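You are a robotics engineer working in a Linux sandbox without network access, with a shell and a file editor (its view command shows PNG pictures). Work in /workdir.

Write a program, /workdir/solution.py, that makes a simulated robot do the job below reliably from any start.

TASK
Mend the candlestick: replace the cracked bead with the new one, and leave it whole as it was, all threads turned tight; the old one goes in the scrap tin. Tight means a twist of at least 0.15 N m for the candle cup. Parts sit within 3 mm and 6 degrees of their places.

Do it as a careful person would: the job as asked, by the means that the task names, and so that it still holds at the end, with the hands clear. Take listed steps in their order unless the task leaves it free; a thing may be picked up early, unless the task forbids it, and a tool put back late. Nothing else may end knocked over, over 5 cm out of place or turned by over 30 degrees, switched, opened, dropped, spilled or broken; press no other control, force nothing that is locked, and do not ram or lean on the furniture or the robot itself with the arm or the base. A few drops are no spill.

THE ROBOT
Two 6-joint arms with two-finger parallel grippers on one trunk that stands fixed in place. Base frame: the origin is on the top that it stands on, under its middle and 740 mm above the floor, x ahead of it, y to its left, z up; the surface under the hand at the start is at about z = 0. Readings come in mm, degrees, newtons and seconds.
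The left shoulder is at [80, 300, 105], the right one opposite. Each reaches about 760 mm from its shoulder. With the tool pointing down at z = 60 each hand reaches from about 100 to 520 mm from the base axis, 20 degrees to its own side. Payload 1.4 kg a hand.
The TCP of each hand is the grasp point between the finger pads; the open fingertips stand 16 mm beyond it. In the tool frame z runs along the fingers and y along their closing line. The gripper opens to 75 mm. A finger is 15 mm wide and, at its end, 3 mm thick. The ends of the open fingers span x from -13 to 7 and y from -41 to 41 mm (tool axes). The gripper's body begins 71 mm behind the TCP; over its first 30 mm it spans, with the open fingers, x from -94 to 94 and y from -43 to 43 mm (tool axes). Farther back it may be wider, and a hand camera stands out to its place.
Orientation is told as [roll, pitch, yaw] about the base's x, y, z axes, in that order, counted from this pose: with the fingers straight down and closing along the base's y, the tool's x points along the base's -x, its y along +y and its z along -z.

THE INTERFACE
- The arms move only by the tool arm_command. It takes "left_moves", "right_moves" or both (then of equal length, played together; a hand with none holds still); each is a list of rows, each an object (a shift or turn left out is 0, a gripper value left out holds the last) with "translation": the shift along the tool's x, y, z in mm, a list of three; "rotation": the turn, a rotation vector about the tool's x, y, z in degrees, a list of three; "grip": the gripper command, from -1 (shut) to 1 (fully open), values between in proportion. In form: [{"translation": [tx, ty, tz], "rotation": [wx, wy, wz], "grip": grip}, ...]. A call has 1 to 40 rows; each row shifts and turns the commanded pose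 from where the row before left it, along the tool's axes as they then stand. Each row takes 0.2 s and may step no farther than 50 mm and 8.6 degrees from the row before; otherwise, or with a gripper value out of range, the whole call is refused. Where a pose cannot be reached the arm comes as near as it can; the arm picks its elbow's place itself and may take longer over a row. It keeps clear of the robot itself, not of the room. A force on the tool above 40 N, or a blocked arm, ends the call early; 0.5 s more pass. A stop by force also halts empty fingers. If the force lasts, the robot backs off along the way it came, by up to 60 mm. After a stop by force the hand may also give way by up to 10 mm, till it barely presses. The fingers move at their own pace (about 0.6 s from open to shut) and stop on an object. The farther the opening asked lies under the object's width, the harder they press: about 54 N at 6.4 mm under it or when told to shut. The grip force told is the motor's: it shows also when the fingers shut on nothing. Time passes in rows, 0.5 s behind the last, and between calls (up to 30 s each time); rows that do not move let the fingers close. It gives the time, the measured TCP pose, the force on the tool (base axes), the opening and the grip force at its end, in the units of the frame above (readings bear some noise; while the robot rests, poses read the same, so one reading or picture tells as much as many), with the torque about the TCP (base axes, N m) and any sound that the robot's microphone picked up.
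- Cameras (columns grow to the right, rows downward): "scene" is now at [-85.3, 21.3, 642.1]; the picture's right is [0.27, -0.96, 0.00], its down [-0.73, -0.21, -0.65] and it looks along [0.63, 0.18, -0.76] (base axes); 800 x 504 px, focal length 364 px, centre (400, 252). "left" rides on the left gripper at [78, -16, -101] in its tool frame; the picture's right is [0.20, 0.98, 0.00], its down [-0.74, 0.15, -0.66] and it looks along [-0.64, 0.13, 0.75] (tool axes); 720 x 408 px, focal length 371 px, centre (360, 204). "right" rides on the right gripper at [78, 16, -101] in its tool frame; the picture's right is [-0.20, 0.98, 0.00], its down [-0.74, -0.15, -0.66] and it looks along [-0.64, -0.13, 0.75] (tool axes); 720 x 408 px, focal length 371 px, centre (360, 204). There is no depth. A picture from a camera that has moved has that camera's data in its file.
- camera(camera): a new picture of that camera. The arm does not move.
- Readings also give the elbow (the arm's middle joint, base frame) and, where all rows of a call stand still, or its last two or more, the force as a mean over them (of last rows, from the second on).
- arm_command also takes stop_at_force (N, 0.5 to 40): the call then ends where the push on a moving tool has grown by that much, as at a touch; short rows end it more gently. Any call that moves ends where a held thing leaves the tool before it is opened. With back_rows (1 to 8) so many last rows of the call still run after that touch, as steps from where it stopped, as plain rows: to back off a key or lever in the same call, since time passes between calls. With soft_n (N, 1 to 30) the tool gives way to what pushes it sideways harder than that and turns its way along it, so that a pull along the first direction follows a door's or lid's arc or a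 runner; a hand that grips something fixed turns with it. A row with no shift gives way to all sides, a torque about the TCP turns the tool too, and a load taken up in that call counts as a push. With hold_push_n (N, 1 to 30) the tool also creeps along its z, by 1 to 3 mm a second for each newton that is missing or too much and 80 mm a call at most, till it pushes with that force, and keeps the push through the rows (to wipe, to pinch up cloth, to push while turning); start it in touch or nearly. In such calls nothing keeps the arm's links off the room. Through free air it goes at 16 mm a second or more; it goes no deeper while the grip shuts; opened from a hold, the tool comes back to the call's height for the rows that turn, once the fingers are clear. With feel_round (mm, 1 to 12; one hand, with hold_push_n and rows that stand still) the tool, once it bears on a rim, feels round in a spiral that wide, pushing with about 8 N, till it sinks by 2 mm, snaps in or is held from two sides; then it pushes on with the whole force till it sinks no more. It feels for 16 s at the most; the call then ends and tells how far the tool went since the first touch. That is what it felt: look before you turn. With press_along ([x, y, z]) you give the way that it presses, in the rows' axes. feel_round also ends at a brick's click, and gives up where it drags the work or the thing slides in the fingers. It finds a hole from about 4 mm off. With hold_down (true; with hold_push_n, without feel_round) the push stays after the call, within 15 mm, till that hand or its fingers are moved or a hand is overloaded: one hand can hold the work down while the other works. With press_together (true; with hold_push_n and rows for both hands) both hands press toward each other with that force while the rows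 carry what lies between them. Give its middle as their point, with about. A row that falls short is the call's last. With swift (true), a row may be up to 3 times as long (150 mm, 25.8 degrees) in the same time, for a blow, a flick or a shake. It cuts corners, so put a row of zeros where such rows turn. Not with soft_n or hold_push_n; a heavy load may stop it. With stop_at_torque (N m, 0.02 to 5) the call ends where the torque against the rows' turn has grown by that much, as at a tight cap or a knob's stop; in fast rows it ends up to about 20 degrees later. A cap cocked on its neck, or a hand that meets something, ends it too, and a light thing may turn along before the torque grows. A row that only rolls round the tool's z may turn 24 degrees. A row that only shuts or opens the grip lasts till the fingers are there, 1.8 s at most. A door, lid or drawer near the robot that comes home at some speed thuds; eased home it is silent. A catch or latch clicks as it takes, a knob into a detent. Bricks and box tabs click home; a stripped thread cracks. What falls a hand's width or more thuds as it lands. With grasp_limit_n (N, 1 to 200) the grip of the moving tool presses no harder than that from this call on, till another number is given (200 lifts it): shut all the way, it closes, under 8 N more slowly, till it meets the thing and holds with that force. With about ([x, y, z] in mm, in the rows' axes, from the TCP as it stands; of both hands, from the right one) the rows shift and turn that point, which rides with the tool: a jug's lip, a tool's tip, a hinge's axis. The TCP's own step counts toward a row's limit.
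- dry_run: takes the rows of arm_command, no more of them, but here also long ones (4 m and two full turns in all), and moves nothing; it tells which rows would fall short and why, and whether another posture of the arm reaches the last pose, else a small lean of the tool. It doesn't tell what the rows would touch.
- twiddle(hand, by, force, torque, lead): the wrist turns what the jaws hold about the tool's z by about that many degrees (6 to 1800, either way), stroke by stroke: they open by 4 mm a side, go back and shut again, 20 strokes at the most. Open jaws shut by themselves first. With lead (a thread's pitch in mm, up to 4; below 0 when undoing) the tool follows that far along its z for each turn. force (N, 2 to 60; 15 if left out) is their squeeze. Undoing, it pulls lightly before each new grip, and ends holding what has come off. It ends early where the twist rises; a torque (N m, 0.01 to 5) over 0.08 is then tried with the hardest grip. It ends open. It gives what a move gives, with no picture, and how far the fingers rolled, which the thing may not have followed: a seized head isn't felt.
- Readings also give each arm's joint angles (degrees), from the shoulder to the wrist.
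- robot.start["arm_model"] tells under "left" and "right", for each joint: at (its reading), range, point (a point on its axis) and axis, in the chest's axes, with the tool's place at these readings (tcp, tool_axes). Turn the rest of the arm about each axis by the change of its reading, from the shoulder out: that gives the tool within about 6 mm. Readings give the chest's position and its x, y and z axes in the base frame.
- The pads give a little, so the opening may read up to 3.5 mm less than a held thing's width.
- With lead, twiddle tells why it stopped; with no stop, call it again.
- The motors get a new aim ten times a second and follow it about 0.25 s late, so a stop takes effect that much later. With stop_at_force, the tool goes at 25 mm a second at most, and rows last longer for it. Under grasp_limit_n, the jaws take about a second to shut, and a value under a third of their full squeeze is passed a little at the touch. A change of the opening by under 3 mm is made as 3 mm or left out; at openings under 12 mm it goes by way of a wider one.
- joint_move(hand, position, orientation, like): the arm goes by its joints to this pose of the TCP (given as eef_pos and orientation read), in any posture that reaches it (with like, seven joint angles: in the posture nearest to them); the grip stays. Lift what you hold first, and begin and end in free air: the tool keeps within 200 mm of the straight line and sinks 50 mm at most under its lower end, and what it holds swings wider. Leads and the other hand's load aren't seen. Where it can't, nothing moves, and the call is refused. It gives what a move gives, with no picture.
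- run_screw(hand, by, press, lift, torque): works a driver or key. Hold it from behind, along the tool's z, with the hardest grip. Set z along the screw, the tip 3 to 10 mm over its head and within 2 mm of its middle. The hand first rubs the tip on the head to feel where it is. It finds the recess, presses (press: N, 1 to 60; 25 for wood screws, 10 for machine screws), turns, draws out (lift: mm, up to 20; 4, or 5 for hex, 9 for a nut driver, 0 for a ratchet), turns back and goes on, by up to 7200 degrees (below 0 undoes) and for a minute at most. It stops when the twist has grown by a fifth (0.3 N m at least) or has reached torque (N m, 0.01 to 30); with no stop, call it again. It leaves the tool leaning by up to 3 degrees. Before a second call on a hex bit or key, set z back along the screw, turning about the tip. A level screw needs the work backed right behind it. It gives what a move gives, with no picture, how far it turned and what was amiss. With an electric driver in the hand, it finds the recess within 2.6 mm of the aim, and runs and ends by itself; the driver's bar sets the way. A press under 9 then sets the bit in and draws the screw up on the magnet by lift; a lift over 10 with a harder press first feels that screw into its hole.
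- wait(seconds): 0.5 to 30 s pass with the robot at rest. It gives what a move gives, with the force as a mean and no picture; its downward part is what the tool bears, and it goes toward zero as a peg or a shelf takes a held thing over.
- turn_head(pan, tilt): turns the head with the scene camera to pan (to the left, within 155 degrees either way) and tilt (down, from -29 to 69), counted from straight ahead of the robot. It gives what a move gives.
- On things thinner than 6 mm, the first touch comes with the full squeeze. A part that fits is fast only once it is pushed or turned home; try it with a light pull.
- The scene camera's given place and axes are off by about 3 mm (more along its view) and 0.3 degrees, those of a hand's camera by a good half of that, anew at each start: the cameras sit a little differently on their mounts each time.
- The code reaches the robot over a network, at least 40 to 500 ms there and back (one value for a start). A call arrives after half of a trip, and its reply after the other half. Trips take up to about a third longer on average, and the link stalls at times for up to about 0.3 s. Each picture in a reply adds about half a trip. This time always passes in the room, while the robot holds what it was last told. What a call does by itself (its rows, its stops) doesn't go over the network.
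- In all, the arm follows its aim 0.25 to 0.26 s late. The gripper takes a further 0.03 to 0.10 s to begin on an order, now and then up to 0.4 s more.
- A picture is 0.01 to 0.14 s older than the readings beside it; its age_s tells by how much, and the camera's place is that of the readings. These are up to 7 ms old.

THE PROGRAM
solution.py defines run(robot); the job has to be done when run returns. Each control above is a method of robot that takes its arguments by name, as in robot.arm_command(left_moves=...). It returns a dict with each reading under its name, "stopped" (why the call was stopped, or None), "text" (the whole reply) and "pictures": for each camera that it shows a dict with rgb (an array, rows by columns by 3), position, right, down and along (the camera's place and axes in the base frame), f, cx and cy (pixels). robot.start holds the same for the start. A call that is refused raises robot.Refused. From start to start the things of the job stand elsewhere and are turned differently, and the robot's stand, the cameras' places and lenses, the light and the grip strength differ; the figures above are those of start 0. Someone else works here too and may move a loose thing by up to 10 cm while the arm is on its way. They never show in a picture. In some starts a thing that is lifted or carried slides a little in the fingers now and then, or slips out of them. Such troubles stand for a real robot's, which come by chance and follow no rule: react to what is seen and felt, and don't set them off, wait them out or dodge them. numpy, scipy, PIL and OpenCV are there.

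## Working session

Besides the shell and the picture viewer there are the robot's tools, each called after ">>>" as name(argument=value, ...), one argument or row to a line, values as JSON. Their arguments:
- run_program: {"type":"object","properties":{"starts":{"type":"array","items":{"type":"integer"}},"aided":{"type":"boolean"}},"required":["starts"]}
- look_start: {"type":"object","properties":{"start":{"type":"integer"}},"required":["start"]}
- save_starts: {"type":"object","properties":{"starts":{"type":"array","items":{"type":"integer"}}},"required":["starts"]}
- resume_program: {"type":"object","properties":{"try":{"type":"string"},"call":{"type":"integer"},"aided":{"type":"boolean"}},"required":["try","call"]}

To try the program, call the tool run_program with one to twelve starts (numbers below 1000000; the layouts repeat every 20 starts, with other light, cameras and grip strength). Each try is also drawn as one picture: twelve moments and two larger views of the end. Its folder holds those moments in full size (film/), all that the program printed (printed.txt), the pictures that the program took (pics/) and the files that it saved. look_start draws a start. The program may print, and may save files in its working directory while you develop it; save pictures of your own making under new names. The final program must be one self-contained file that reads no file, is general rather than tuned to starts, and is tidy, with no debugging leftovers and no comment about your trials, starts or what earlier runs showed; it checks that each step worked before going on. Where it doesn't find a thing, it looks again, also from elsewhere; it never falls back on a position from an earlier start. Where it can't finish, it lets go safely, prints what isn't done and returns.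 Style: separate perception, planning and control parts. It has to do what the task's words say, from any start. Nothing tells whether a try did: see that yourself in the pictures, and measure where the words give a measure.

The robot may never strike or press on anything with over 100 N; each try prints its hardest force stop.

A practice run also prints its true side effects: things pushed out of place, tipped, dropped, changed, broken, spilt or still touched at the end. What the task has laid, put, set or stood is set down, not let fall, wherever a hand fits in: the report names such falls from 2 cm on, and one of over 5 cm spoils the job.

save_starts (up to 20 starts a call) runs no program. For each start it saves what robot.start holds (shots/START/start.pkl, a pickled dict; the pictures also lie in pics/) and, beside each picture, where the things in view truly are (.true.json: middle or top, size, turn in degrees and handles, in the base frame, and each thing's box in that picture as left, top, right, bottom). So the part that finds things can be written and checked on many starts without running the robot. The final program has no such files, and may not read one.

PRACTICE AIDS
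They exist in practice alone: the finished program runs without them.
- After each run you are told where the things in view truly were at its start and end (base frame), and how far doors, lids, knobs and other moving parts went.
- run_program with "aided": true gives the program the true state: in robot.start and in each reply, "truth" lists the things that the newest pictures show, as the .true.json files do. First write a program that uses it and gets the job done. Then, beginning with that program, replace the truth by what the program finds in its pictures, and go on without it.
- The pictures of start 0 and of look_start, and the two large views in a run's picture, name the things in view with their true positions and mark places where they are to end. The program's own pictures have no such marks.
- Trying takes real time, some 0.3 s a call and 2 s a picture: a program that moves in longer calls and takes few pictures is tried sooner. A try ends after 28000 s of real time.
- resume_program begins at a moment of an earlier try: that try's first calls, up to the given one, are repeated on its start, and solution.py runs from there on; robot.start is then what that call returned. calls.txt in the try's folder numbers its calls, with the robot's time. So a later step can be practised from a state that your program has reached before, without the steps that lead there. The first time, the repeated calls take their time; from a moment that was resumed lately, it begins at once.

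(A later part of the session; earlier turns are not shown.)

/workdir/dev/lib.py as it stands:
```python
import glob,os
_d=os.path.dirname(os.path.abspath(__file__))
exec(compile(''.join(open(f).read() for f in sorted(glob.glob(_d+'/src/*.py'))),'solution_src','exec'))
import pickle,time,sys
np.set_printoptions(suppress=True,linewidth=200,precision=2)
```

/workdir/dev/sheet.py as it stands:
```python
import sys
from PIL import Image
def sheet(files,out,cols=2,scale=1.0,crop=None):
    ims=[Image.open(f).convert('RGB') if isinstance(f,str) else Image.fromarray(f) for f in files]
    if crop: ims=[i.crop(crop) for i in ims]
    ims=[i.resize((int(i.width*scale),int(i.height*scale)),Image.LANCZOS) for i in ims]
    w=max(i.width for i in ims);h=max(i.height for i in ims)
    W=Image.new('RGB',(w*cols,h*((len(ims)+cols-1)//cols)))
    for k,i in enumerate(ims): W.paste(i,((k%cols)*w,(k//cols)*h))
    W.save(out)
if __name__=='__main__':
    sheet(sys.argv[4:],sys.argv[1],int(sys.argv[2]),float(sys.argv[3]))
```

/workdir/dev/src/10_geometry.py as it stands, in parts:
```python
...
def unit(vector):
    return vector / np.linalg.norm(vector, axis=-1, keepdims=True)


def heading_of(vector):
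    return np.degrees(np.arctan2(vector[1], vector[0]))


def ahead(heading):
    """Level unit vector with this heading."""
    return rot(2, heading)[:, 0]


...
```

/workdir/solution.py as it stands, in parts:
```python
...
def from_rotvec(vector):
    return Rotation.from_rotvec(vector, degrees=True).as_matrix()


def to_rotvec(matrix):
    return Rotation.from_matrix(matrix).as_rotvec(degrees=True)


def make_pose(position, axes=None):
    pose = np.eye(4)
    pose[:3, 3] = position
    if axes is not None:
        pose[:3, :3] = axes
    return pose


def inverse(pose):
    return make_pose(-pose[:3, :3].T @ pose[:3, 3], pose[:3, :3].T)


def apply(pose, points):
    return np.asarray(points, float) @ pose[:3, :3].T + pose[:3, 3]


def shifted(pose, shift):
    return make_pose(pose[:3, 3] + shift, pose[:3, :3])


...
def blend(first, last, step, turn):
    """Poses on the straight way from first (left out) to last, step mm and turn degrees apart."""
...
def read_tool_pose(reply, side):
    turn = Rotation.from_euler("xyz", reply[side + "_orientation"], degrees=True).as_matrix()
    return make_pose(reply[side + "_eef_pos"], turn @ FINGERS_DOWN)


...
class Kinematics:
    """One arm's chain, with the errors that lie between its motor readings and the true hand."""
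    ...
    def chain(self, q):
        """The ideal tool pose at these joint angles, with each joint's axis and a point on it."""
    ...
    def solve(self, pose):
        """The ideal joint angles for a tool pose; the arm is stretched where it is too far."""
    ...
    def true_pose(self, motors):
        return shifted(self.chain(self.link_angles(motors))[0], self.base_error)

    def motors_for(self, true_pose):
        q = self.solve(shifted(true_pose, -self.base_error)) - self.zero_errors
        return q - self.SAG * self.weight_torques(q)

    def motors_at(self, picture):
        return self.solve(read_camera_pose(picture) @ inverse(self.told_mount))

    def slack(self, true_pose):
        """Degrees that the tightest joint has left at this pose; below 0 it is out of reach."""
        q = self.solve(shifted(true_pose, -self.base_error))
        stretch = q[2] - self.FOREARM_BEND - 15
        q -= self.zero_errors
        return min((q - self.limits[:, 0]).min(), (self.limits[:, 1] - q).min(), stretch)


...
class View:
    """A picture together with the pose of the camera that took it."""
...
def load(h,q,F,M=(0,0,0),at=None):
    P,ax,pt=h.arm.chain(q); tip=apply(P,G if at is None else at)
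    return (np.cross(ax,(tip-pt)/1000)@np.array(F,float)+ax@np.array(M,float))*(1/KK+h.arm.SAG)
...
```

View /tmp/all.png

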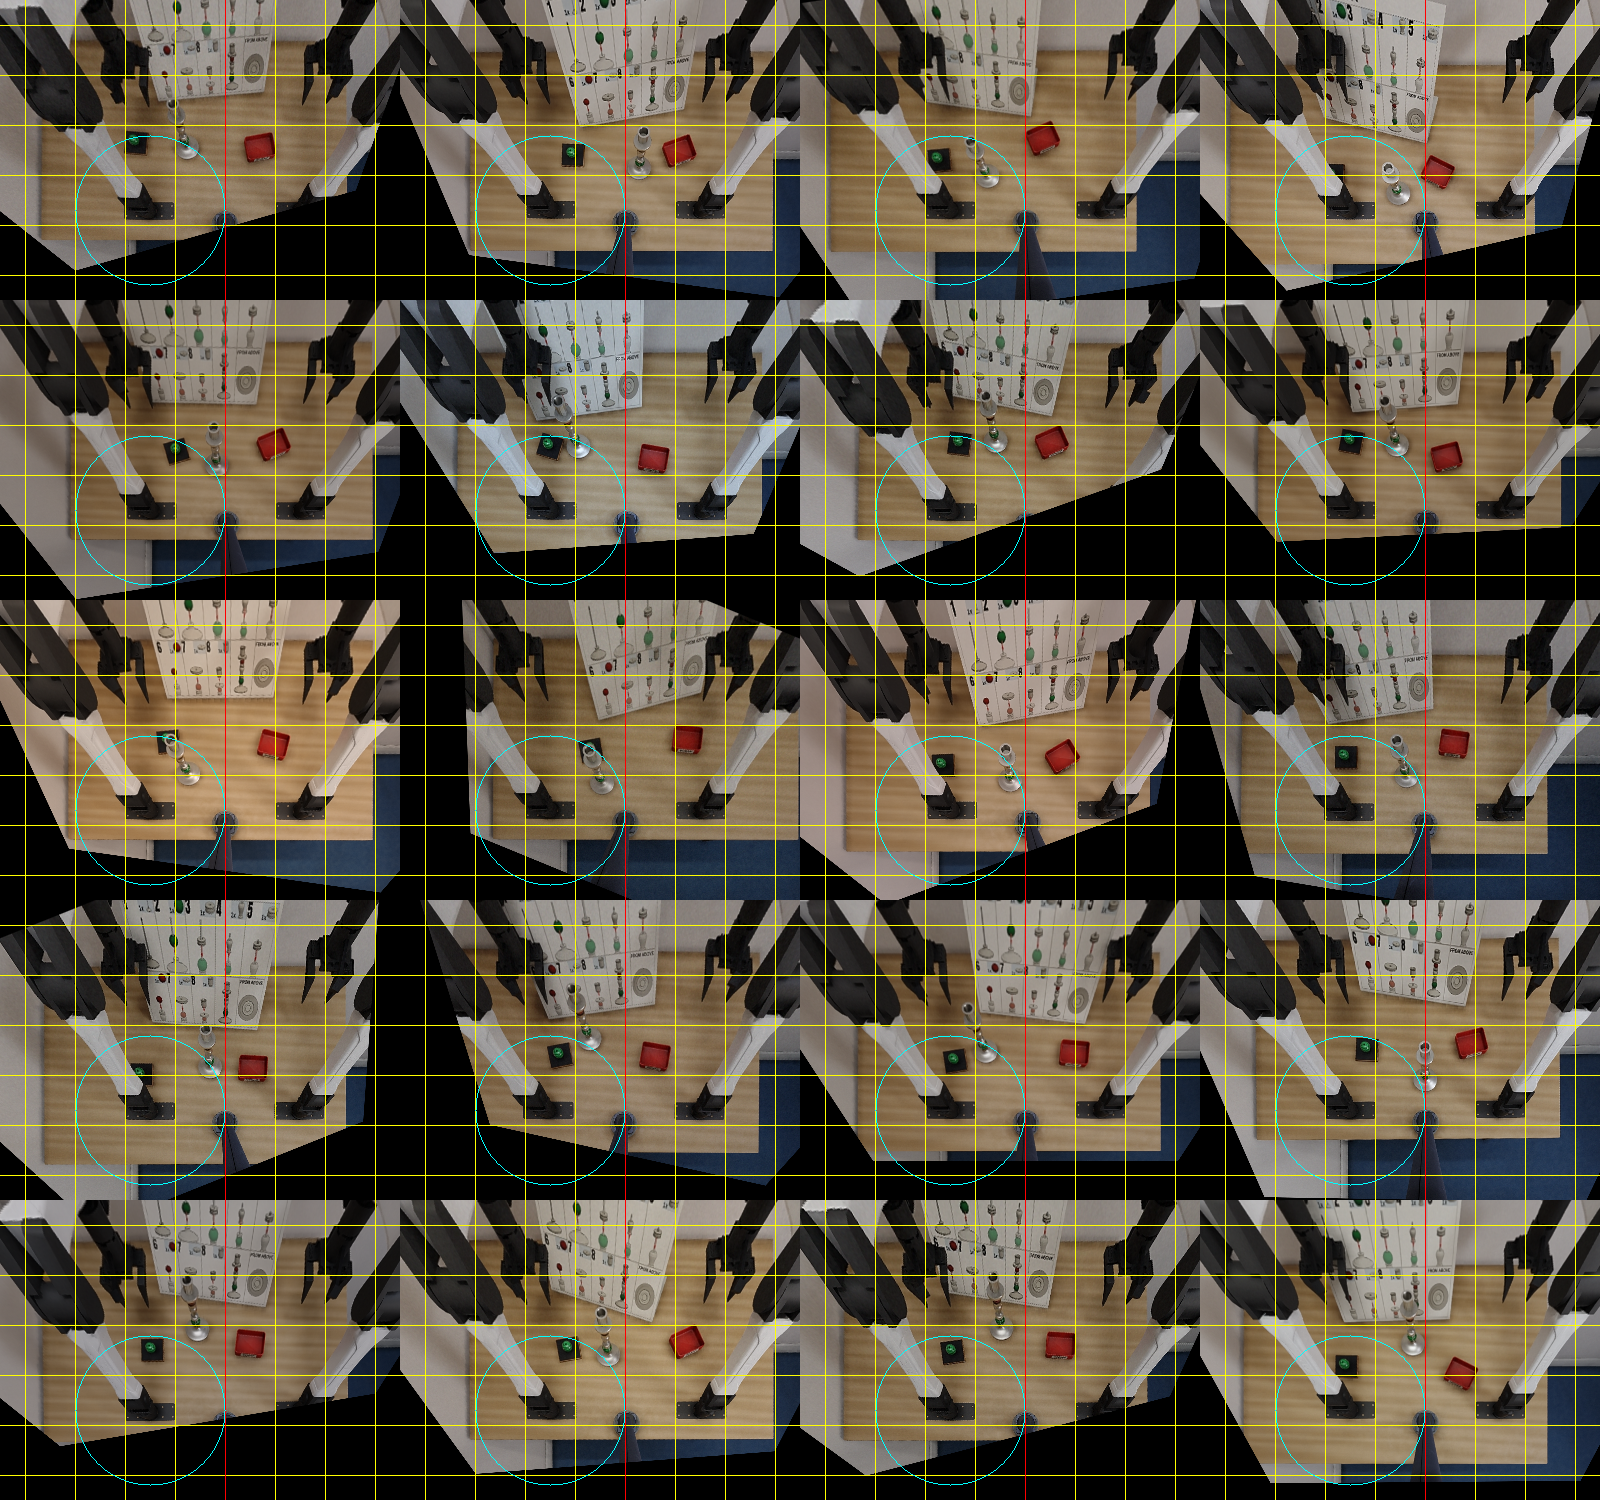

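```bash
cd /workdir; sed -n 215,240p runs/017_start17/calls.txt | cut -c1-200; tail -22 runs/017_start17/printed.txt | cut -c1-260; cat dev/exp/e12.py
```

```text
215 410.7 s camera
216 412.7 s arm_command
217 413.1 s camera
218 415.9 s arm_command
219 417.4 s arm_command
220 419.7 s arm_command
221 420.0 s camera
222 420.5 s camera
223 423.3 s arm_command
224 424.4 s arm_command
225 425.5 s arm_command
226 428.1 s arm_command
227 428.5 s camera
228 435.3 s arm_command
229 435.6 s camera
230 436.1 s camera
231 436.6 s camera
232 438.3 s arm_command
233 445.1 s arm_command
234 448.4 s arm_command
235 448.7 s camera
236 451.5 s arm_command
237 452.7 s arm_command
238 455.2 s arm_command
239 455.5 s camera
240 457.8 s arm_command
  File "solution.py", line 585, in run
    park(spots[k+1],h,lean,w)
    ~~~~^^^^^^^^^^^^^^^^^^^^^
  File "solution.py", line 570, in park
    L.swing(grasp(p+[0,0,200],hd,lean),20,4); line(L,grasp(p+[0,0,z+12],hd,lean),15); snap(L,'held')
                                              ~~~~^^^^^^^^^^^^^^^^^^^^^^^^^^^^^^^^^^
  File "solution.py", line 502, in line
    def line(h,P,step=10,turn=4,**kw): return track(h,blend(h.pose(),P,step,turn),**kw)
                                              ~~~~~^^^^^^^^^^^^^^^^^^^^^^^^^^^^^^^^^^^^
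  File "solution.py", line 501, in track
    return h.send(out,grip,**kw)
           ~~~~~~^^^^^^^^^^^^^^^
  File "solution.py", line 449, in send
    s.reply=s.robot.arm_command(**{s.side+'_moves':rows[i:i+40]},**kw)
            ~~~~~~~~~~~~~~~~~~~^^^^^^^^^^^^^^^^^^^^^^^^^^^^^^^^^^^^^^^
           ~~~~~~~~~~~~^^
Refused: row 1 steps farther than a row can; nothing moved
def run(robot):
    print(list(robot.start.keys()))
    try:
        s0=pickle.load(open('/workdir/shots/17/start.pkl','rb')); print('read ok')
    except Exception as e: print(e)
    T=lambda x,y,z:{'translation':[x,y,z]}; W=lambda x,y,z:{'rotation':[x,y,z]}
    fin=[T(-10,-10,-10),T(10,10,10)]
    def go(n,rows,k=4):
        o=[]
        for i in range(k):
            r=robot.arm_command(right_moves=rows+fin); o.append(np.r_[r['right_eef_pos'],r['right_orientation']])
        print(n,o[0],o[-1])
    robot.arm_command(right_moves=[T(0,0,-25)]*3)
    go('ref',[])
    for a in(.06,.11,.16,.21,.31,.45): go(a,[T(0,a,0)]*37+[T(0,-37*a,0)],3)
    go('round',[T(0,1.04,0)]*37+[T(0,-37*1.04,0)],4)
    go('comp',[T(1,.04,0),T(-1,.04,0)]*18+[T(0,-36*.04,0)],4)
    go('withrot',[{'translation':[0,.04,0],'rotation':[0,0,s]} for s in(2,-2)]*18+[T(0,-36*.04,0)],4)
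    go('rot',[W(0,0,.004)]*37+[W(0,0,-37*.004)],6)
    go('rotround',[W(0,0,.204)]*37+[W(0,0,-37*.204)],6)
```

```bash
cd /workdir/dev; cat > src/60_arm.py <<'E'
# ======================================================================================
# Control, part 1: one arm, moved along true poses in spite of its friction and softness.
# ======================================================================================


class Trouble(Exception):
    """A step did not go as planned."""


class Arm:
    """Turns true tool poses into rows, and keeps what the robot last reported of this arm."""

    FRICTION = np.array([0.22, 0.33, 0.45, 0.42, 0.3, 0.3])    # degrees that a moving joint trails
    SOFTNESS = 1 / np.radians([80, 80, 80, 10, 10, 10])        # degrees for each N m
    FULL_OPENING = 75.0

    def __init__(self, robot, side, model):
        self.robot, self.side, self.model = robot, side, model
        self.reply = robot.start
        self.aim = read_tool_pose(robot.start, side)
        self.goal = self.motors
        self.lead = np.zeros(6)

    @property
    def motors(self):
        return self.model.solve(read_tool_pose(self.reply, self.side))

    @property
    def pose(self):
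        return self.model.true_pose(self.motors)

    @property
    def goal_pose(self):
        return self.model.true_pose(self.goal)

    @property
    def opening(self):
        return self.reply[self.side + "_grip_width"]

    @property
    def twist(self):
        return self.reply[self.side + "_wrist_torque"][2]

    def picture(self):
        return self.robot.camera(camera=self.side)["pictures"][self.side]

    def look(self):
        picture = self.picture()
        return View(picture, self.model.true_pose(self.model.motors_at(picture)) @ self.model.mount)

    def follow(self, poses, press=0.0, opening=None):
        """One row for each pose; press (N, one value or one a pose) bears down on what is touched."""
        commands = []
        for pose, force in zip(poses, np.broadcast_to(press, len(poses))):
            if self.model.slack(pose) < 0:
                raise Trouble(f"a place is out of the {self.side} arm's reach")
            motors = self.model.motors_for(pose)
            self.lead = np.clip(self.lead + 3 * (motors - self.goal), -self.FRICTION, self.FRICTION)
            self.goal = motors
            commands.append(motors + self.lead + force * self._give(motors))
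        self._send(commands, opening)

    def line(self, pose, step=12.0, turn=4.0, **options):
        self.follow(blend(self.goal_pose, pose, step, turn), **options)

    def settle(self, pose, tolerance=0.6, tries=6):
        """Creeps on to the pose, each joint led by as much as it was just seen to trail."""
        self.goal = self.model.motors_for(pose)
        for _ in range(tries):
            if np.linalg.norm(self.pose[:3, 3] - pose[:3, 3]) < tolerance:
                return
            miss, trail = self.goal - self.motors, self.model.solve(self.aim) - self.motors
            onward = np.sign(miss) * np.maximum(trail * np.sign(miss), 0.7 * self.FRICTION)
            self.lead = np.where(np.abs(miss) < 0.04, trail, onward)
            self._send([self.goal + self.lead])

    def set_jaws(self, opening, squeeze=None):
        limit = {} if squeeze is None else {"grasp_limit_n": squeeze}
        self._call([{"grip": self._grip_value(opening)}], **limit)

    def _grip_value(self, opening):
        return float(np.clip(2 * opening / self.FULL_OPENING - 1, -1, 1))

    def _give(self, motors):
        """By how much the joints must be aimed past a pose to press down with 1 N there."""
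        pose, axes, points = self.model.chain(motors)
        return -np.cross(axes, pose[:3, 3] - points)[:, 2] / 1000 * (self.SOFTNESS + self.model.SAG)

    def _send(self, commands, opening=None):
        """Rows are rounded as the robot rounds them, so that the aim kept here stays true."""
        rows = []
        for command in commands:
            for pose in blend(self.aim, self.model.chain(command)[0], 45.0, 8.0):
                step = inverse(self.aim) @ pose
                shift, turn = step[:3, 3].round(1), to_rotvec(step[:3, :3]).round(2)
                self.aim = self.aim @ make_pose(shift, from_rotvec(turn))
                rows.append({"translation": shift.tolist(), "rotation": turn.tolist()})
        if opening is not None:
            rows[0]["grip"] = self._grip_value(opening)
        for first in range(0, len(rows), 40):
            self._call(rows[first:first + 40])

    def _call(self, rows, **options):
        self.reply = self.robot.arm_command(**{self.side + "_moves": rows}, **options)
        if self.reply["stopped"] or "out of reach" in self.reply["text"]:
            self.aim, self.goal, self.lead = read_tool_pose(self.reply, self.side), self.motors, np.zeros(6)
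            raise Trouble(self.reply["stopped"] or f"the {self.side} arm fell short")
E
cat > exp/c2.py <<'E'
import pickle,time
np.set_printoptions(suppress=True,linewidth=200,precision=2)
CAL17={'left':[-0.05,0.22,0.08,0.77,0.81,-1.29,-7.47+8.9,-6.15+1.65,-4.11+6.9,1.52,-0.86,0.1,0.03,0.17,0.08],'right':[0.37,0.73,-0.15,0.7,0.78,-1.69,-6.99+8.9,-1.7+1.65,-3.05+6.9,-1.25,0.78,2.,-0.03,0.09,0.15]}
def setup(robot,errors=CAL17,start=17):
    s0=pickle.load(open(f'/workdir/shots/{start}/start.pkl','rb'))
    if 'left_eef_pos' not in robot.start: robot.start=robot.wait(seconds=.5)
    H={s:Arm(robot,s,Kinematics(s,s0)) for s in('left','right')}
    for s,h in H.items():
        e=np.array(errors[s]); a=h.model; a.zero_errors,a.base_error=e[:6],e[6:9]; a.mount=a.told_mount@make_pose(e[9:12],from_rotvec(e[12:]))
    return H
def thing(r,name): return [t for t in r['truth'] if t['name']==name]
def tr(robot,*names,cam='left'):
    r=robot.camera(camera=cam); o=[]
    for n in names:
        for t in thing(r,n): o.append(f"{n.split()[-1]} {t['centre']} y{t['yaw']} t{t['tilt']}")
    return ' | '.join(o)
E
cat > x2.sh <<'E'
#!/bin/bash
cd /workdir/dev; cat src/10*.py src/20*.py src/60*.py exp/c2.py "$@" > ../solution.py
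E
chmod +x x2.sh
cat > exp/e13.py <<'E'
def run(robot):
    H=setup(robot); L=H['left']; G=np.array([0,0,6.])
    P0=L.pose; print(apply(P0,G), tr(robot,'silver collar','candlestick foot',cam='right'))
    r=robot.camera(camera='right'); print(thing(r,'candlestick foot'),thing(r,'silver collar'))
    def truth():
        r=robot.camera(camera='right'); c=sorted(thing(r,'silver collar'),key=lambda t:-t['centre'][2])[0]; f=thing(r,'candlestick foot')[0]
        return np.array(c['centre']),c['tilt'],np.array(f['centre']),f['tilt']
    c,_,f,_=truth()
    base=shifted(P0,[f[0]-c[0],f[1]-c[1],176-c[2]])   # bottom level with the tip
    for d in [(0,0),(1,0),(-1,0),(0,1),(0,-1),(2,0),(-2,0),(0,2),(0,-2),(3,0),(-3,0),(0,3),(0,-3),(4,0),(-4,0),(0,4),(0,-4),(0,0)]:
        P=shifted(base,[*d,0])
        L.line(shifted(P,[0,0,6]),4); L.line(shifted(P,[0,0,3]),4); L.settle(shifted(P,[0,0,3]),.5)
        a=L.pose[:3,3]-base[:3,3]; t0=truth()
        L.follow([shifted(P,[0,0,z]) for z in(-1,-6)])
        b=L.pose[:3,3]-base[:3,3]; t1=truth()
        print(d,a.round(1),b.round(1),L.reply['left_wrist_force'],t0[0]-t0[2],t1[0]-t1[2],t1[1],t1[2],t1[3])
        L.line(shifted(P,[0,0,6]),6)
E
./x2.sh exp/e13.py
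```

```text
(no output)
```

>>> resume_program(
  try="017_start17",
  call=228,
  aided=true,
)

```text
start 17: the program ran to its end; ended at 646 s after 209 calls; force stops 0; side effects: stick collar0 is still touched; picture: runs/020_start17/film.png
truly, at the start (base frame, mm): candlestick foot middle [280.0, 71.0, 85.0], turned -61.0 degrees; new bead middle [303.0, 229.0, 22.0], turned -80.0 degrees; silver collar middle [280.0, 71.0, 70.0], turned -61.0 degrees; silver baluster middle [280.0, 71.0, 96.0], turned -61.0 degrees; silver collar middle [280.0, 71.0, 122.0], turned -61.0 degrees; drip pan middle [280.0, 71.0, 155.0], turned -61.0 degrees; candle cup middle [280.0, 71.0, 180.0], turned -61.0 degrees; cracked bead middle [280.0, 71.0, 50.0], turned -61.0 degrees; stick tin top [322.0, -234.0, 4.0], turned -65.0 degrees; scrap tin middle [322.0, -234.0, 14.0], turned -65.0 degrees; black bead pad middle [303.0, 229.0, 4.0], turned -80.0 degrees; candlestick leaflet middle [566.0, 67.0, 133.0], turned -108.0 degrees
truly, at the end (base frame, mm): candlestick foot middle [282.0, 76.0, 85.0], turned -61.0 degrees; new bead middle [303.0, 229.0, 22.0], turned -80.0 degrees; silver collar middle [283.0, 76.0, 181.0], turned -61.0 degrees; silver baluster middle [406.0, 326.0, 20.0], turned -11.0 degrees; silver collar middle [360.0, 382.0, 6.0], turned -1.0 degrees; jasper bead middle [338.0, 440.0, 10.0], turned 11.0 degrees; drip pan middle [306.0, 493.0, 7.0], turned 23.0 degrees; candle cup middle [267.0, 541.0, 19.0], turned 153.0 degrees; cracked bead middle [282.0, 77.0, 50.0], turned -61.0 degrees; stick tin top [322.0, -234.0, 4.0], turned -65.0 degrees; black bead pad middle [303.0, 229.0, 4.0], turned -80.0 degrees;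 candlestick leaflet middle [566.0, 67.0, 133.0], turned -108.0 degrees; scrap tin middle [322.0, -234.0, 14.0], turned -65.0 degrees
[282.85  81.08 186.25] collar [281.0, 83.0, 184.0] y-61.0 t0 | collar [360.0, 382.0, 6.0] y-1.0 t0 | foot [282.0, 76.0, 85.0] y-61.0 t0
[{'name': 'candlestick foot', 'centre': [282.0, 76.0, 85.0], 'size': [94.0, 94.0, 170.0], 'yaw': -61.0, 'tilt': 0, 'foot_top_z': [0.0, 170.0]}] [{'name': 'silver collar', 'centre': [281.0, 83.0, 184.0], 'size': [28.0, 28.0, 12.0], 'yaw': -61.0, 'tilt': 0, 'foot_top_z': [178.0, 190.0]}, {'name': 'silver collar', 'centre': [360.0, 382.0, 6.0], 'size': [28.0, 28.0, 12.0], 'yaw': -1.0, 'tilt': 0, 'foot_top_z': [0.0, 12.0]}]
(0, 0) [ 2.1 -1.   5.3] [ 0.8  0.2 -0.3] [-0.8, 0.2, 3.0] [ 3. -1. 96.] [ 2.  0. 91.] 0 [282.  76.  85.] 0
(1, 0) [0.6 0.3 1.7] [ 0.3 -0.1 -0.6] [0.4, 0.8, 3.6] [ 2.  1. 92.] [ 1.  0. 90.] 0 [282.  76.  85.] 0
(-1, 0) [-1.8 -1.4  3.7] [-1.   1.1 -5.3] [0.7, -1.3, 1.4] [ 0. -1. 95.] [-1.  0. 85.] 1 [282.  76.  85.] 0
(0, 1) [0.2 2.3 3.6] [ 2.6 -0.6  0.2] [-0.1, -0.2, 2.6] [ 1.  2. 94.] [ 4.  0. 91.] 1 [282.  76.  85.] 0
(0, -1) [ 0.  -0.6  2.9] [ 0.1 -0.  -5.5] [1.4, -2.0, 1.6] [ 1. -1. 93.] [ 1.  0. 85.] 1 [282.  76.  85.] 0
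(2, 0) [2.1 0.7 3.4] [ 3.1 -0.4  0.3] [1.2, 0.2, 2.6] [ 3.  0. 94.] [ 4. -1. 91.] 1 [282.  76.  85.] 0
(-2, 0) [-0.7  1.1  3. ] [-1.   0.7 -4.1] [0.9, -1.5, 2.0] [ 0.  1. 94.] [ 0.  1. 87.] 0 [282.  76.  85.] 0
(0, 2) [0.5 2.1 4.5] [2.  0.5 0.2] [0.4, 1.2, -0.1] [ 1.  2. 95.] [ 3.  0. 91.] 1 [282.  76.  85.] 0
(0, -2) [ 1.6 -1.2  2. ] [ 0.5 -0.3 -0.8] [-0.8, 0.3, 3.1] [ 2. -1. 93.] [ 1. -1. 90.] 0 [282.  76.  85.] 0
(3, 0) [ 3.5 -0.1  2.4] [ 5.6 -0.9  0.4] [-0.6, -0.7, 2.9] [ 4. -1. 93.] [ 6. -2. 91.] 1 [282.  76.  85.] 0
(-3, 0) [-2.2 -1.2  4.7] [-1.4  0.  -2.8] [0.7, -0.7, 0.3] [-1. -1. 95.] [-1.  0. 88.] 0 [282.  76.  85.] 0
(0, 3) [1.7 1.8 4.2] [4.3 0.8 0.2] [0.4, -0.9, 3.1] [ 3.  2. 95.] [ 5.  0. 91.] 1 [282.  76.  85.] 0
(0, -3) [-0.1 -3.   2.6] [ 2.1 -5.7  0.3] [1.9, -1.2, 1.8] [ 1. -3. 93.] [ 3. -6. 91.] 1 [282.  76.  85.] 0
(4, 0) [ 5.3 -1.5  4.2] [ 5.9 -1.3  0.3] [0.4, -0.5, 1.5] [ 7. -1. 95.] [ 7. -1. 91.] 1 [282.  76.  85.] 0
(-4, 0) [-4.3  0.1  3.3] [-2.4 -1.1 -1. ] [1.4, -0.1, 1.8] [-3.  0. 94.] [-1. -1. 90.] 1 [282.  76.  85.] 0
(0, 4) [-1.5  5.7  0.9] [1.8 2.7 0.1] [1.5, 0.0, 2.4] [ 0.  6. 92.] [ 3.  2. 91.] 1 [282.  76.  85.] 0
(0, -4) [ 0.3 -3.7  3.1] [ 2.9 -4.6  0.2] [0.8, -1.8, 3.0] [ 2. -3. 94.] [ 4. -5. 91.] 1 [282.  76.  85.] 0
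(0, 0) [1.  0.9 4.1] [ 0.5  0.2 -0.8] [-0.2, 0.0, 3.2] [ 1.  0. 95.] [ 1.  0. 90.] 0 [282.  76.  85.] 0
```

```bash
cd /workdir/dev; cat > exp/e14.py <<'E'
def run(robot):
    H=setup(robot); L=H['left']; G=np.array([0,0,6.])
    P0=L.pose
    def truth():
        r=robot.camera(camera='right'); c=sorted(thing(r,'silver collar'),key=lambda t:-t['centre'][2])[0]; f=thing(r,'candlestick foot')[0]
        return np.array(c['centre']),c['tilt'],np.array(f['centre']),f['tilt']
    for d in [(0,0),(2,0),(-2,0),(0,2),(0,-2),(3,1),(-3,-1),(1,3),(-1,-3)]:
        c,_,f,_=truth(); P0=make_pose(L.pose[:3,3],P0[:3,:3])
        base=shifted(P0,[f[0]-c[0],f[1]-c[1],176-c[2]])   # bottom level with the tip
        P=shifted(base,[*d,0])
        L.line(shifted(P,[0,0,6]),4); L.line(shifted(P,[0,0,1]),2); 
        a=L.pose[:3,3]-base[:3,3]; t0=truth()
        A=L.model.chain(L.model.motors_for(P))[0]; B=L.model.chain(L.model.motors_for(shifted(P,[0,0,-40])))[0]
        down=unit(L.aim[:3,:3].T@(B[:3,3]-A[:3,3]))
        r=L.reply=robot.arm_command(left_moves=[{}]*5,hold_push_n=3,feel_round=5,press_along=down.tolist())
        b=L.pose[:3,3]-base[:3,3]; t1=truth()
        print(d,a.round(1),b.round(1),L.reply['left_wrist_force'],t0[0]-t0[2],t1[0]-t1[2],t1[1],t1[2],t1[3],r['stopped'],'\n    ',[l for l in r['text'].split('\n') if not any(l.startswith(k) for k in('left','right','chest','head'))])
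        p=L.pose; L.reply=robot.arm_command(left_moves=[{}]*2); print('   still',L.pose[:3,3]-p[:3,3])
        L.aim=read_tool_pose(L.reply,'left'); L.goal=L.motors
        L.line(make_pose([*p[:2,3],base[2,3]+12],P0[:3,:3]),4); print('   up',L.pose[:3,3]-L.goal_pose[:3,3],truth())
E
./x2.sh exp/e14.py
```

```text
(no output)
```

>>> resume_program(
  try="017_start17",
  call=228,
  aided=true,
)

```text
start 17: the program ran to its end; ended at 665 s after 81 calls; force stops 0; side effects: stick collar0 is still touched; picture: runs/021_start17/film.png
truly, at the start (base frame, mm): candlestick foot middle [280.0, 71.0, 85.0], turned -61.0 degrees; new bead middle [303.0, 229.0, 22.0], turned -80.0 degrees; silver collar middle [280.0, 71.0, 70.0], turned -61.0 degrees; silver baluster middle [280.0, 71.0, 96.0], turned -61.0 degrees; silver collar middle [280.0, 71.0, 122.0], turned -61.0 degrees; drip pan middle [280.0, 71.0, 155.0], turned -61.0 degrees; candle cup middle [280.0, 71.0, 180.0], turned -61.0 degrees; cracked bead middle [280.0, 71.0, 50.0], turned -61.0 degrees; stick tin top [322.0, -234.0, 4.0], turned -65.0 degrees; scrap tin middle [322.0, -234.0, 14.0], turned -65.0 degrees; black bead pad middle [303.0, 229.0, 4.0], turned -80.0 degrees; candlestick leaflet middle [566.0, 67.0, 133.0], turned -108.0 degrees
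truly, at the end (base frame, mm): candlestick foot middle [251.0, 113.0, 85.0], turned -61.0 degrees; new bead middle [303.0, 229.0, 22.0], turned -80.0 degrees; silver collar middle [248.0, 116.0, 179.0], turned -61.0 degrees; silver baluster middle [406.0, 326.0, 20.0], turned -11.0 degrees; silver collar middle [360.0, 382.0, 6.0], turned -1.0 degrees; jasper bead middle [338.0, 440.0, 10.0], turned 11.0 degrees; drip pan middle [306.0, 493.0, 7.0], turned 23.0 degrees; candle cup middle [267.0, 541.0, 19.0], turned 153.0 degrees; cracked bead middle [251.0, 114.0, 50.0], turned -61.0 degrees; stick tin top [322.0, -234.0, 4.0], turned -65.0 degrees; black bead pad middle [303.0, 229.0, 4.0], turned -80.0 degrees; scrap tin middle [322.0, -234.0, 14.0], turned -65.0 degrees; candlestick leaflet middle [566.0, 67.0, 133.0], turned -108.0 degrees
(0, 0) [1.3 0.5 0.8] [ -3.6   8.  -69.2] [0.9, -1.0, 0.4] [ 3.  1. 91.] [ 0.  0. 22.] 2 [280.  82.  85.] 0 None 
     ['time: 459.1', 'the left tool went since the first touch: [-7.9, 9.0, -69.2]']
   still [-0.   0.  -0.1]
   up [ -0.98   3.53 -11.32] (array([278.,  87., 176.]), 3, array([278.,  85.,  85.]), 0)
(2, 0) [ 0.5  2.  -5.8] [ -0.7   2.  -83.4] [-1.2, -2.1, 1.5] [ 0.  0. 86.] [0. 0. 8.] 1 [278.  86.  85.] 0 None 
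     ['time: 483.0']
   still [-0.   0.  -0.1]
   up [  0.14   3.41 -10.06] (array([278.,  92., 178.]), 3, array([277.,  88.,  85.]), 0)
(-2, 0) [ 0.6  2.  -4.4] [ -1.    2.7 -81.9] [0.4, -0.7, 0.2] [ 0.  1. 86.] [ 0.  1. 10.] 1 [277.  88.  85.] 0 None 
     ['time: 507.6']
   still [-0.   0.  -0.1]
   up [-0.92  2.4  -5.04] (array([274.,  92., 183.]), 2, array([277.,  89.,  85.]), 0)
(0, 2) [ 1.2  2.3 -0.1] [ -6.7   3.5 -72.1] [1.2, -2.2, 1.2] [ 2.  2. 91.] [ 0.  1. 20.] 1 [273.  91.  85.] 0 None 
     ['time: 533.8', 'the left tool went since the first touch: [-7.9, 1.9, -71.7]']
   still [-0.1  0.  -0.1]
   up [ -2.07   3.02 -12.67] (array([268.,  95., 175.]), 3, array([269.,  95.,  85.]), 0)
(0, -2) [-1.1 -0.2 -7.8] [ -2.7   0.1 -82.7] [1.5, 0.5, 2.1] [ 0.  0. 84.] [0. 0. 9.] 1 [269.  95.  85.] 0 None 
     ['time: 558.0']
   still [-0.   0.  -0.1]
   up [-1.65  2.6  -9.02] (array([265.,  98., 179.]), 3, array([267.,  97.,  85.]), 0)
(3, 1) [ 4.   1.2 -0.6] [ -4.1   2.5 -75.4] [1.0, -1.2, 1.5] [ 5.  1. 91.] [ 0.  0. 16.] 1 [265.  99.  85.] 0 None 
     ['time: 583.7', 'the left tool went since the first touch: [-7.2, 1.5, -74.8]']
   still [-0.   0.1 -0.2]
   up [ -2.75   4.03 -12.09] (array([260., 104., 176.]), 4, array([261., 103.,  85.]), 0)
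(-3, -1) [-2.3  0.  -4.8] [ -3.3   0.9 -81. ] [1.6, -1.6, 0.3] [-1.  0. 86.] [-1.  0. 11.] 1 [261. 103.  85.] 0 None 
     ['time: 607.9']
   still [-0.   0.  -0.1]
   up [ -4.54   4.45 -11.88] (array([254., 109., 176.]), 3, array([256., 108.,  85.]), 0)
(1, 3) [-1.3  3.6 -0.2] [ -1.7   2.4 -80.7] [1.6, -1.7, 0.3] [-2.  2. 91.] [ 0.  1. 11.] 1 [255. 108.  85.] 0 None 
     ['time: 632.4']
   still [-0.1  0.  -0.1]
   up [ -3.22   3.65 -11.33] (array([251., 114., 177.]), 3, array([253., 112.,  85.]), 0)
(-1, -3) [-1.7  0.4 -4.9] [ -2.3   1.1 -82.5] [1.0, -0.1, 0.2] [-1.  0. 86.] [-1.  0.  8.] 2 [253. 112.  85.] 0 None 
     ['time: 656.9']
   still [-0.   0.  -0.1]
   up [-2.22  3.22 -8.82] (array([248., 116., 179.]), 3, array([251., 113.,  85.]), 0)
```

```bash
cd /workdir/dev; cat > exp/e15.py <<'E'
def run(robot):
    H=setup(robot); L=H['left']; G=np.array([0,0,6.])
    P0=L.pose
    def truth():
        r=robot.camera(camera='right'); c=sorted(thing(r,'silver collar'),key=lambda t:-t['centre'][2])[0]; f=thing(r,'candlestick foot')[0]
        return np.array(c['centre']),c['tilt'],np.array(f['centre']),f['tilt']
    for d in [(0,0),(1,1),(-1,1),(1,-1),(-1,-1),(2,0),(-2,0),(0,2),(0,-2),(3,1),(-3,-1),(-1,3),(1,-3),(0,0),(0,0),(0,0)]:
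        c,_,f,_=truth(); P0=make_pose(L.pose[:3,3],P0[:3,:3])
        base=shifted(P0,[f[0]-c[0],f[1]-c[1],176-c[2]])   # bottom level with the tip
        P=shifted(base,[*d,0])
        L.line(shifted(P,[0,0,8]),4); L.line(shifted(P,[0,0,2]),2); F=4
        L.follow([P]*2,press=[F/2,F]); o=[(L.pose[:3,3]-base[:3,3]).round(1)]
        for r in(1,2,3,1.5,2.5,3.5,4.5,1,2,3):
            if o[-1][2]<-3: break
            L.follow([shifted(P,r*ahead(a)) for a in np.arange(10)*40+100*r],press=F); o.append((L.pose[:3,3]-base[:3,3]).round(1))
        t1=truth()
        print(d,len(o)-1,*o,'|',t1[0]-t1[2],t1[1],t1[2],t1[3])
        p=L.pose
        L.line(make_pose([*p[:2,3],base[2,3]+8],P0[:3,:3]),4)
E
./x2.sh exp/e15.py
```

```text
(no output)
```

>>> resume_program(
  try="017_start17",
  call=228,
  aided=true,
)

```text
start 17: the program ran to its end; ended at 778 s after 180 calls; force stops 0; side effects: stick collar0 is still touched; picture: runs/022_start17/film.png
truly, at the start (base frame, mm): candlestick foot middle [280.0, 71.0, 85.0], turned -61.0 degrees; new bead middle [303.0, 229.0, 22.0], turned -80.0 degrees; silver collar middle [280.0, 71.0, 70.0], turned -61.0 degrees; silver baluster middle [280.0, 71.0, 96.0], turned -61.0 degrees; silver collar middle [280.0, 71.0, 122.0], turned -61.0 degrees; drip pan middle [280.0, 71.0, 155.0], turned -61.0 degrees; candle cup middle [280.0, 71.0, 180.0], turned -61.0 degrees; cracked bead middle [280.0, 71.0, 50.0], turned -61.0 degrees; stick tin top [322.0, -234.0, 4.0], turned -65.0 degrees; scrap tin middle [322.0, -234.0, 14.0], turned -65.0 degrees; black bead pad middle [303.0, 229.0, 4.0], turned -80.0 degrees; candlestick leaflet middle [566.0, 67.0, 133.0], turned -108.0 degrees
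truly, at the end (base frame, mm): candlestick foot middle [282.0, 77.0, 85.0], turned -61.0 degrees; new bead middle [303.0, 229.0, 22.0], turned -80.0 degrees; silver collar middle [279.0, 81.0, 182.0], turned -61.0 degrees; silver baluster middle [406.0, 326.0, 20.0], turned -11.0 degrees; silver collar middle [360.0, 382.0, 6.0], turned -1.0 degrees; jasper bead middle [338.0, 440.0, 10.0], turned 11.0 degrees; drip pan middle [306.0, 493.0, 7.0], turned 23.0 degrees; candle cup middle [267.0, 541.0, 19.0], turned 153.0 degrees; cracked bead middle [282.0, 77.0, 50.0], turned -61.0 degrees; stick tin top [322.0, -234.0, 4.0], turned -65.0 degrees; black bead pad middle [303.0, 229.0, 4.0], turned -80.0 degrees; candlestick leaflet middle [566.0, 67.0, 133.0], turned -108.0 degrees; scrap tin middle [322.0, -234.0, 14.0], turned -65.0 degrees
(0, 0) 0 [-2.6  2.1 -7.9] | [ 0.  1. 82.] 2 [281.  77.  86.] 1
(1, 1) 0 [-0.3  3.6 -8.4] | [-1.  1. 82.] 2 [282.  77.  86.] 1
(-1, 1) 7 [-0.4  3.5 -0.4] [ 1.1  3.6 -0.4] [ 0.2  2.4 -0.4] [ 1.8  2.1 -0.5] [-0.   2.8 -0.4] [ 0.6  0.6 -0.4] [ 2.4  2.5 -0.3] [-3.7  7.2 -6.8] | [-2.  4. 82.] 2 [281.  79.  87.] 2
(1, -1) 10 [ 1.9  2.  -1.3] [ 2.3  2.1 -1.2] [ 1.1  1.7 -1.3] [ 4.   0.1 -1.2] [ 1.1  1.5 -1.1] [ 2.6 -0.2 -1.1] [ 4.1  0.6 -1.4] [ 0.7  4.1 -0.9] [ 1.9  2.9 -0.8] [ 1.   2.1 -1.4] [ 4.2  0.2 -1.1] | [ 5.  0. 91.] 1 [282.  77.  85.] 0
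(-1, -1) 2 [-1.3  2.1 -0.8] [-0.8  2.1 -0.9] [-3.3  0.1 -8.7] | [-1.  1. 83.] 2 [281.  77.  85.] 0
(2, 0) 10 [ 2.9  2.7 -0.7] [ 2.1  2.1 -0.6] [ 2.1  2.  -0.6] [ 3.9  1.1 -0.6] [ 2.   3.3 -0.8] [ 2.6  1.6 -0.6] [ 5.   1.2 -0.6] [ 3.   3.  -0.7] [ 3.9  2.6 -0.5] [ 3.   2.1 -0.5] [ 5.1  1.4 -0.6] | [ 5.  1. 91.] 1 [282.  77.  85.] 0
(-2, 0) 5 [-2.3  3.  -0.8] [-1.5  3.  -0.6] [-1.9  2.5 -0.8] [ 1.3  0.9 -0.9] [-1.5  2.1 -0.7] [-2.4 -0.5 -8.9] | [-1.  0. 83.] 2 [282.  77.  85.] 0
(0, 2) 10 [ 1.3  5.  -0.3] [ 0.3  4.  -0.3] [-0.1  3.5 -0.3] [ 2.5  2.6 -0.3] [-0.4  4.6 -0.1] [ 0.9  3.4 -0.2] [ 2.7  3.8 -0.2] [-0.5  6.3 -0.1] [ 0.3  5.  -0.2] [-0.2  4.9 -0.4] [ 2.9  3.6 -0.3] | [ 4.  4. 91.] 1 [282.  77.  85.] 0
(0, -2) 0 [-2.8  2.9 -7.7] | [-1.  2. 82.] 2 [281.  77.  86.] 1
(3, 1) 10 [ 4.1  3.8 -0.1] [ 4.   3.5 -0.1] [ 3.5  3.3 -0. ] [ 5.4  2.9 -0.1] [ 3.8  3.5 -0.2] [4.9 1.3 0. ] [ 5.9  2.7 -0.2] [ 3.2  6.1 -0.1] [ 4.5  4.9 -0.1] [ 3.8  3.2 -0.2] [ 5.5  2.9 -0.2] | [ 6.  3. 91.] 1 [282.  77.  85.] 0
(-3, -1) 2 [-3.   1.6 -0.4] [-2.5  1.8 -0.4] [-5.2  2.  -7.1] | [-2.  2. 83.] 2 [280.  78.  86.] 1
(-1, 3) 10 [-1.9  6.  -1.2] [-0.9  5.5 -1.1] [-2.4  5.4 -1.2] [ 0.5  4.9 -0.9] [-1.6  6.1 -1. ] [-0.7  4.8 -0.8] [ 1.7  4.4 -1. ] [-0.5  7.8 -1. ] [-0.3  6.3 -0.8] [-1.3  5.6 -1.1] [ 1.6  4.  -0.9] | [ 2.  4. 91.] 1 [282.  77.  85.] 0
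(1, -3) 7 [ 2.6 -0.3 -1. ] [ 2.1 -0.2 -0.9] [ 0.7 -0.8 -1.2] [ 3.6 -1.4 -1.2] [ 1.6 -0.9 -0.9] [ 1.6 -0.5 -0.9] [ 3.4 -0.9 -1.1] [ -3.8   6.2 -14.5] | [-1.  3. 75.] 3 [280.  80.  87.] 2
(0, 0) 6 [ 1.5  3.  -0.2] [ 1.5  3.4 -0.3] [ 0.9  2.2 -0.4] [ 2.1  2.1 -0.1] [ 0.5  2.8 -0.5] [ 1.1  0.5 -0.2] [-0.2  2.1 -8.4] | [-1.  1. 83.] 2 [282.  77.  85.] 0
(0, 0) 5 [ 1.   2.7 -0.2] [ 0.5  2.5 -0.1] [-0.2  2.1 -0.6] [ 2.9  0.8 -0.2] [ 0.   1.8 -0.4] [-1.3  0.7 -8.4] | [-1.  1. 83.] 1 [282.  77.  85.] 0
(0, 0) 0 [-2.2  3.4 -7.7] | [-1.  2. 82.] 1 [281.  78.  86.] 1
```

```bash
cd /workdir/dev; python - <<'E'
import re
s=open('src/60_arm.py').read()
s=s.replace("        self.lead = np.zeros(6)\n\n    @property\n    def motors","        self.friction, self.lead = self.FRICTION.copy(), np.zeros(6)\n\n    @property\n    def motors")
s=s.replace("-self.FRICTION, self.FRICTION)","-self.friction, self.friction)").replace("0.7 * self.FRICTION","0.7 * self.friction")
s=s.replace("""        self._send(commands, opening)

""","""        self._send(commands, opening)
        if not np.any(press):
            self._learn()

""")
s=s.replace("""    def _grip_value(""","""    def _learn(self):
        \"\"\"Takes a share of the last move's miss as friction, and a share as drift of the aim.\"\"\"
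        trail = np.clip(self.goal - self.motors, -0.3, 0.3) * np.trunc(self.lead / self.friction)
        self.friction = np.clip(self.friction + 0.08 * trail, 0.5 * self.FRICTION, 2 * self.FRICTION)
        wanted, reached = self.model.chain(self.goal)[0], read_tool_pose(self.reply, self.side)
        turn = from_rotvec(0.3 * to_rotvec(reached[:3, :3] @ wanted[:3, :3].T))
        self.aim = make_pose(self.aim[:3, 3] + 0.3 * (reached - wanted)[:3, 3], turn @ self.aim[:3, :3])

    def _grip_value(""")
open('src/60_arm.py','w').write(s)
E
cat > exp/e16.py <<'E'
def run(robot):
    H=setup(robot); L=H['left']; G=np.array([0,0,6.])
    P0=L.pose; rng=np.random.default_rng(0)
    def truth():
        r=robot.camera(camera='right'); c=sorted(thing(r,'silver collar'),key=lambda t:-t['centre'][2])[0]; f=thing(r,'candlestick foot')[0]
        return np.array(c['centre']),c['tilt'],np.array(f['centre']),f['tilt']
    for k in range(30):
        L.line(shifted(P0,rng.uniform(-15,15,3)+[0,0,30]),5); print((L.pose-L.goal_pose)[:3,3].round(1),end='')
    print(L.friction)
    L.line(shifted(P0,[0,0,10]),5); E=[]
    for k in range(6):
        L.line(shifted(P0,rng.uniform(-5,5,3)+[0,0,10]),5); c,_,f,_=truth(); E.append(L.pose[:3,3]+[f[0]-c[0],f[1]-c[1],176-c[2]])
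    base=make_pose(np.mean(E,0),P0[:3,:3]); print(np.std(E,0))
    for d in [(0,0),(1,1),(-1,1),(1,-1),(-1,-1),(2,0),(-2,0),(0,2),(0,-2),(3,1),(-3,-1),(-1,3),(1,-3),(0,0),(0,0),(0,0)]:
        P=shifted(base,[*d,0])
        L.line(shifted(P,[0,0,10]),4); L.line(shifted(P,[0,0,3]),2); F=4; a=(L.pose-P)[:3,3].round(1)
        L.follow([P]*2,press=[F/2,F]); o=[(L.pose[:3,3]-P[:3,3]).round(1)]; bias=np.zeros(3); ang=heading_of(o[0])
        for k in range(30):
            if L.pose[2,3]-base[2,3]<-3: break
            ang+=(180,160,140,170,120)[k%5]; T=shifted(P,(4+k/10)*ahead(ang))
            L.line(shifted(T,bias),2.5,press=F); o.append((L.pose[:3,3]-T[:3,3]).round(1)); bias[:2]-=.3*o[-1][:2]
        t1=truth()
        print(d,len(o)-1,a,*o[:7],'|',t1[0]-t1[2],t1[1],t1[2],t1[3])
        L.line(shifted(base,[0,0,8]),4)
    print(L.friction)
E
./x2.sh exp/e16.py
```

```text
(no output)
```

>>> resume_program(
  try="017_start17",
  call=228,
  aided=true,
)

```text
start 17: the program ran to its end; ended at 604 s after 129 calls; force stops 0; side effects: stick collar0 is still touched; picture: runs/023_start17/film.png
truly, at the start (base frame, mm): candlestick foot middle [280.0, 71.0, 85.0], turned -61.0 degrees; new bead middle [303.0, 229.0, 22.0], turned -80.0 degrees; silver collar middle [280.0, 71.0, 70.0], turned -61.0 degrees; silver baluster middle [280.0, 71.0, 96.0], turned -61.0 degrees; silver collar middle [280.0, 71.0, 122.0], turned -61.0 degrees; drip pan middle [280.0, 71.0, 155.0], turned -61.0 degrees; candle cup middle [280.0, 71.0, 180.0], turned -61.0 degrees; cracked bead middle [280.0, 71.0, 50.0], turned -61.0 degrees; stick tin top [322.0, -234.0, 4.0], turned -65.0 degrees; scrap tin middle [322.0, -234.0, 14.0], turned -65.0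 degrees; black bead pad middle [303.0, 229.0, 4.0], turned -80.0 degrees; candlestick leaflet middle [566.0, 67.0, 133.0], turned -108.0 degrees
truly, at the end (base frame, mm): candlestick foot middle [281.0, 77.0, 85.0], turned -61.0 degrees; new bead middle [303.0, 229.0, 22.0], turned -80.0 degrees; silver collar middle [283.0, 75.0, 184.0], turned -61.0 degrees; silver baluster middle [406.0, 326.0, 20.0], turned -11.0 degrees; silver collar middle [360.0, 382.0, 6.0], turned -1.0 degrees; jasper bead middle [338.0, 440.0, 10.0], turned 11.0 degrees; drip pan middle [306.0, 493.0, 7.0], turned 23.0 degrees; candle cup middle [267.0, 541.0, 19.0], turned 153.0 degrees; cracked bead middle [281.0, 77.0, 50.0], turned -61.0 degrees; stick tin top [322.0, -234.0, 4.0], turned -65.0 degrees; black bead pad middle [303.0, 229.0, 4.0], turned -80.0 degrees; candlestick leaflet middle [566.0, 67.0, 133.0], turned -108.0 degrees; scrap tin middle [322.0, -234.0, 14.0], turned -65.0 degrees
[ 1.3  2.  -0.5][0.8 1.2 0. ][0.7 1.6 1.4][ 1.  -0.5  0.4][-0.6 -0.1  0.2][ 2.3  0.4 -0.1][-0.   0.  -0.5][-0.5  0.4 -1.2][ 0.2 -0.4 -0.9][ 0.7  0.7 -0.9][-0.6  1.3  0.1][ 0.   1.6 -0.5][-0.3 -0.2 -0.2][-0.6 -1.7  0.2][-0.4  0.   0.1][ 0.9 -0.9  0.7][0.5 0.3 1.7][-0.2 -0.1  0.7][ 0.2 -0.  -0.1][-0.2  0.9 -0.2][ 0.5  0.4 -2.4][ 1.2 -1.4  1.8][0.4 0.3 1.4][ 0.1 -0.4 -0.7][-0.3 -1.1 -0.5][-1.1  1.8  0.3][-0.8  0.8 -1. ][-0.6 -0.4  0.3][-1.1  1.  -0.8][ 0.2 -0.4  2.9][0.2  0.31 0.54 0.5  0.28 0.34]
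[0.5  0.18 0.25]
(0, 0) 0 [ 0.  -0.8  2.4] [ -3.5   3.4 -10.8] | [-1.  2. 79.] 2 [280.  77.  86.] 1
(1, 1) 0 [-0.2  0.5  4.1] [-3.   2.9 -7.7] | [-1.  2. 82.] 1 [281.  77.  86.] 1
(-1, 1) 1 [-0.8  0.   2.4] [-2.7  1.4 -0.7] [-2.9  2.1 -9.9] | [ 0.  1. 81.] 2 [282.  76.  85.] 0
(1, -1) 0 [-0.6  0.1  3.7] [-2.6  3.7 -8.2] | [-1.  1. 82.] 1 [281.  77.  86.] 1
(-1, -1) 0 [0.7 0.1 4. ] [-2.4  3.8 -8. ] | [-2.  2. 82.] 1 [281.  77.  86.] 1
(2, 0) 0 [-0.1 -0.3  2.5] [-3.7  3.  -8.2] | [-1.  1. 83.] 1 [281.  77.  85.] 0
(-2, 0) 0 [-0.4 -0.2  1.9] [-1.4  3.2 -8.5] | [-2.  1. 82.] 1 [281.  78.  86.] 1
(0, 2) 1 [-0.4  0.1  2.7] [-1.3  1.7 -0.6] [ -2.8   2.6 -12.7] | [ 0.  1. 78.] 3 [282.  76.  85.] 0
(0, -2) 0 [-0.4 -0.5  2.5] [-3.2  3.4 -8.2] | [-1.  0. 83.] 2 [281.  77.  85.] 0
(3, 1) 0 [-1.  -0.   6.3] [-3.9  1.6 -8.6] | [ 0.  0. 83.] 1 [281.  77.  85.] 0
(-3, -1) 3 [-0.1 -0.4  4. ] [-1.6  1.4 -0.5] [-1.4  1.5 -0.7] [ 2.7 -0.5 -1.5] [  1.1   4.6 -10. ] | [ 0.  0. 81.] 2 [281.  76.  85.] 0
(-1, 3) 1 [0.  0.2 3.2] [-1.5  1.6 -0.3] [-3.4  1.4 -7.6] | [ 0.  1. 84.] 1 [281.  76.  85.] 0
(1, -3) 0 [-0.9  0.2  3.5] [-3.8  4.1 -7.9] | [-1.  0. 83.] 2 [281.  77.  85.] 0
(0, 0) 0 [-0.9  0.6  3.6] [-3.5  3.9 -9.1] | [-1.  1. 81.] 1 [280.  78.  86.] 1
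(0, 0) 0 [-0.2 -0.4  3.3] [-2.8  3.4 -7.3] | [-1.  2. 83.] 1 [281.  77.  86.] 1
(0, 0) 0 [-0.1 -0.6  4.3] [-2.1  3.  -6.9] | [-1.  1. 83.] 1 [281.  77.  86.] 1
[0.14 0.23 0.5  0.5  0.24 0.25]
```

```bash
cd /workdir/dev; cat > t10.py <<'E'
from lib import *
from sheet import sheet
V=pickle.load(open('../runs/017_start17/log.pkl','rb'))
for i,v in enumerate(V): print(i,v[0],v[1],end='; ')
sheet([np.ascontiguousarray(V[i][2][::-1,::-1]) for i in (2,3,4,6,9,10,14,16,17,20,23,24,27,30,31,32,34,37)],'/tmp/a.png',3,0.9)
E
python t10.py
```

```text
0 cup over left; 1 cup over right; 2 held left; 3 parked left; 4 before drip pan left; 5 before drip pan right; 6 grip drip pan left; 7 over drip pan left; 8 over drip pan right; 9 held left; 10 parked left; 11 before jasper bead left; 12 before jasper bead right; 13 grip jasper bead left; 14 over jasper bead left; 15 over jasper bead right; 16 held left; 17 parked left; 18 before silver collar left; 19 before silver collar right; 20 grip silver collar left; 21 over silver collar left; 22 over silver collar right; 23 held left; 24 parked left; 25 before silver baluster left; 26 before silver baluster right; 27 grip silver baluster left; 28 over silver baluster left; 29 over silver baluster right; 30 held left; 31 parked left; 32 before silver collar left; 33 before silver collar right; 34 grip silver collar left; 35 over silver collar left; 36 over silver collar right; 37 held left; 38 parked left; 39 before cracked bead left; 40 before cracked bead right; 41 grip cracked bead left; 42 over cracked bead left; 43 over cracked bead right; 
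```

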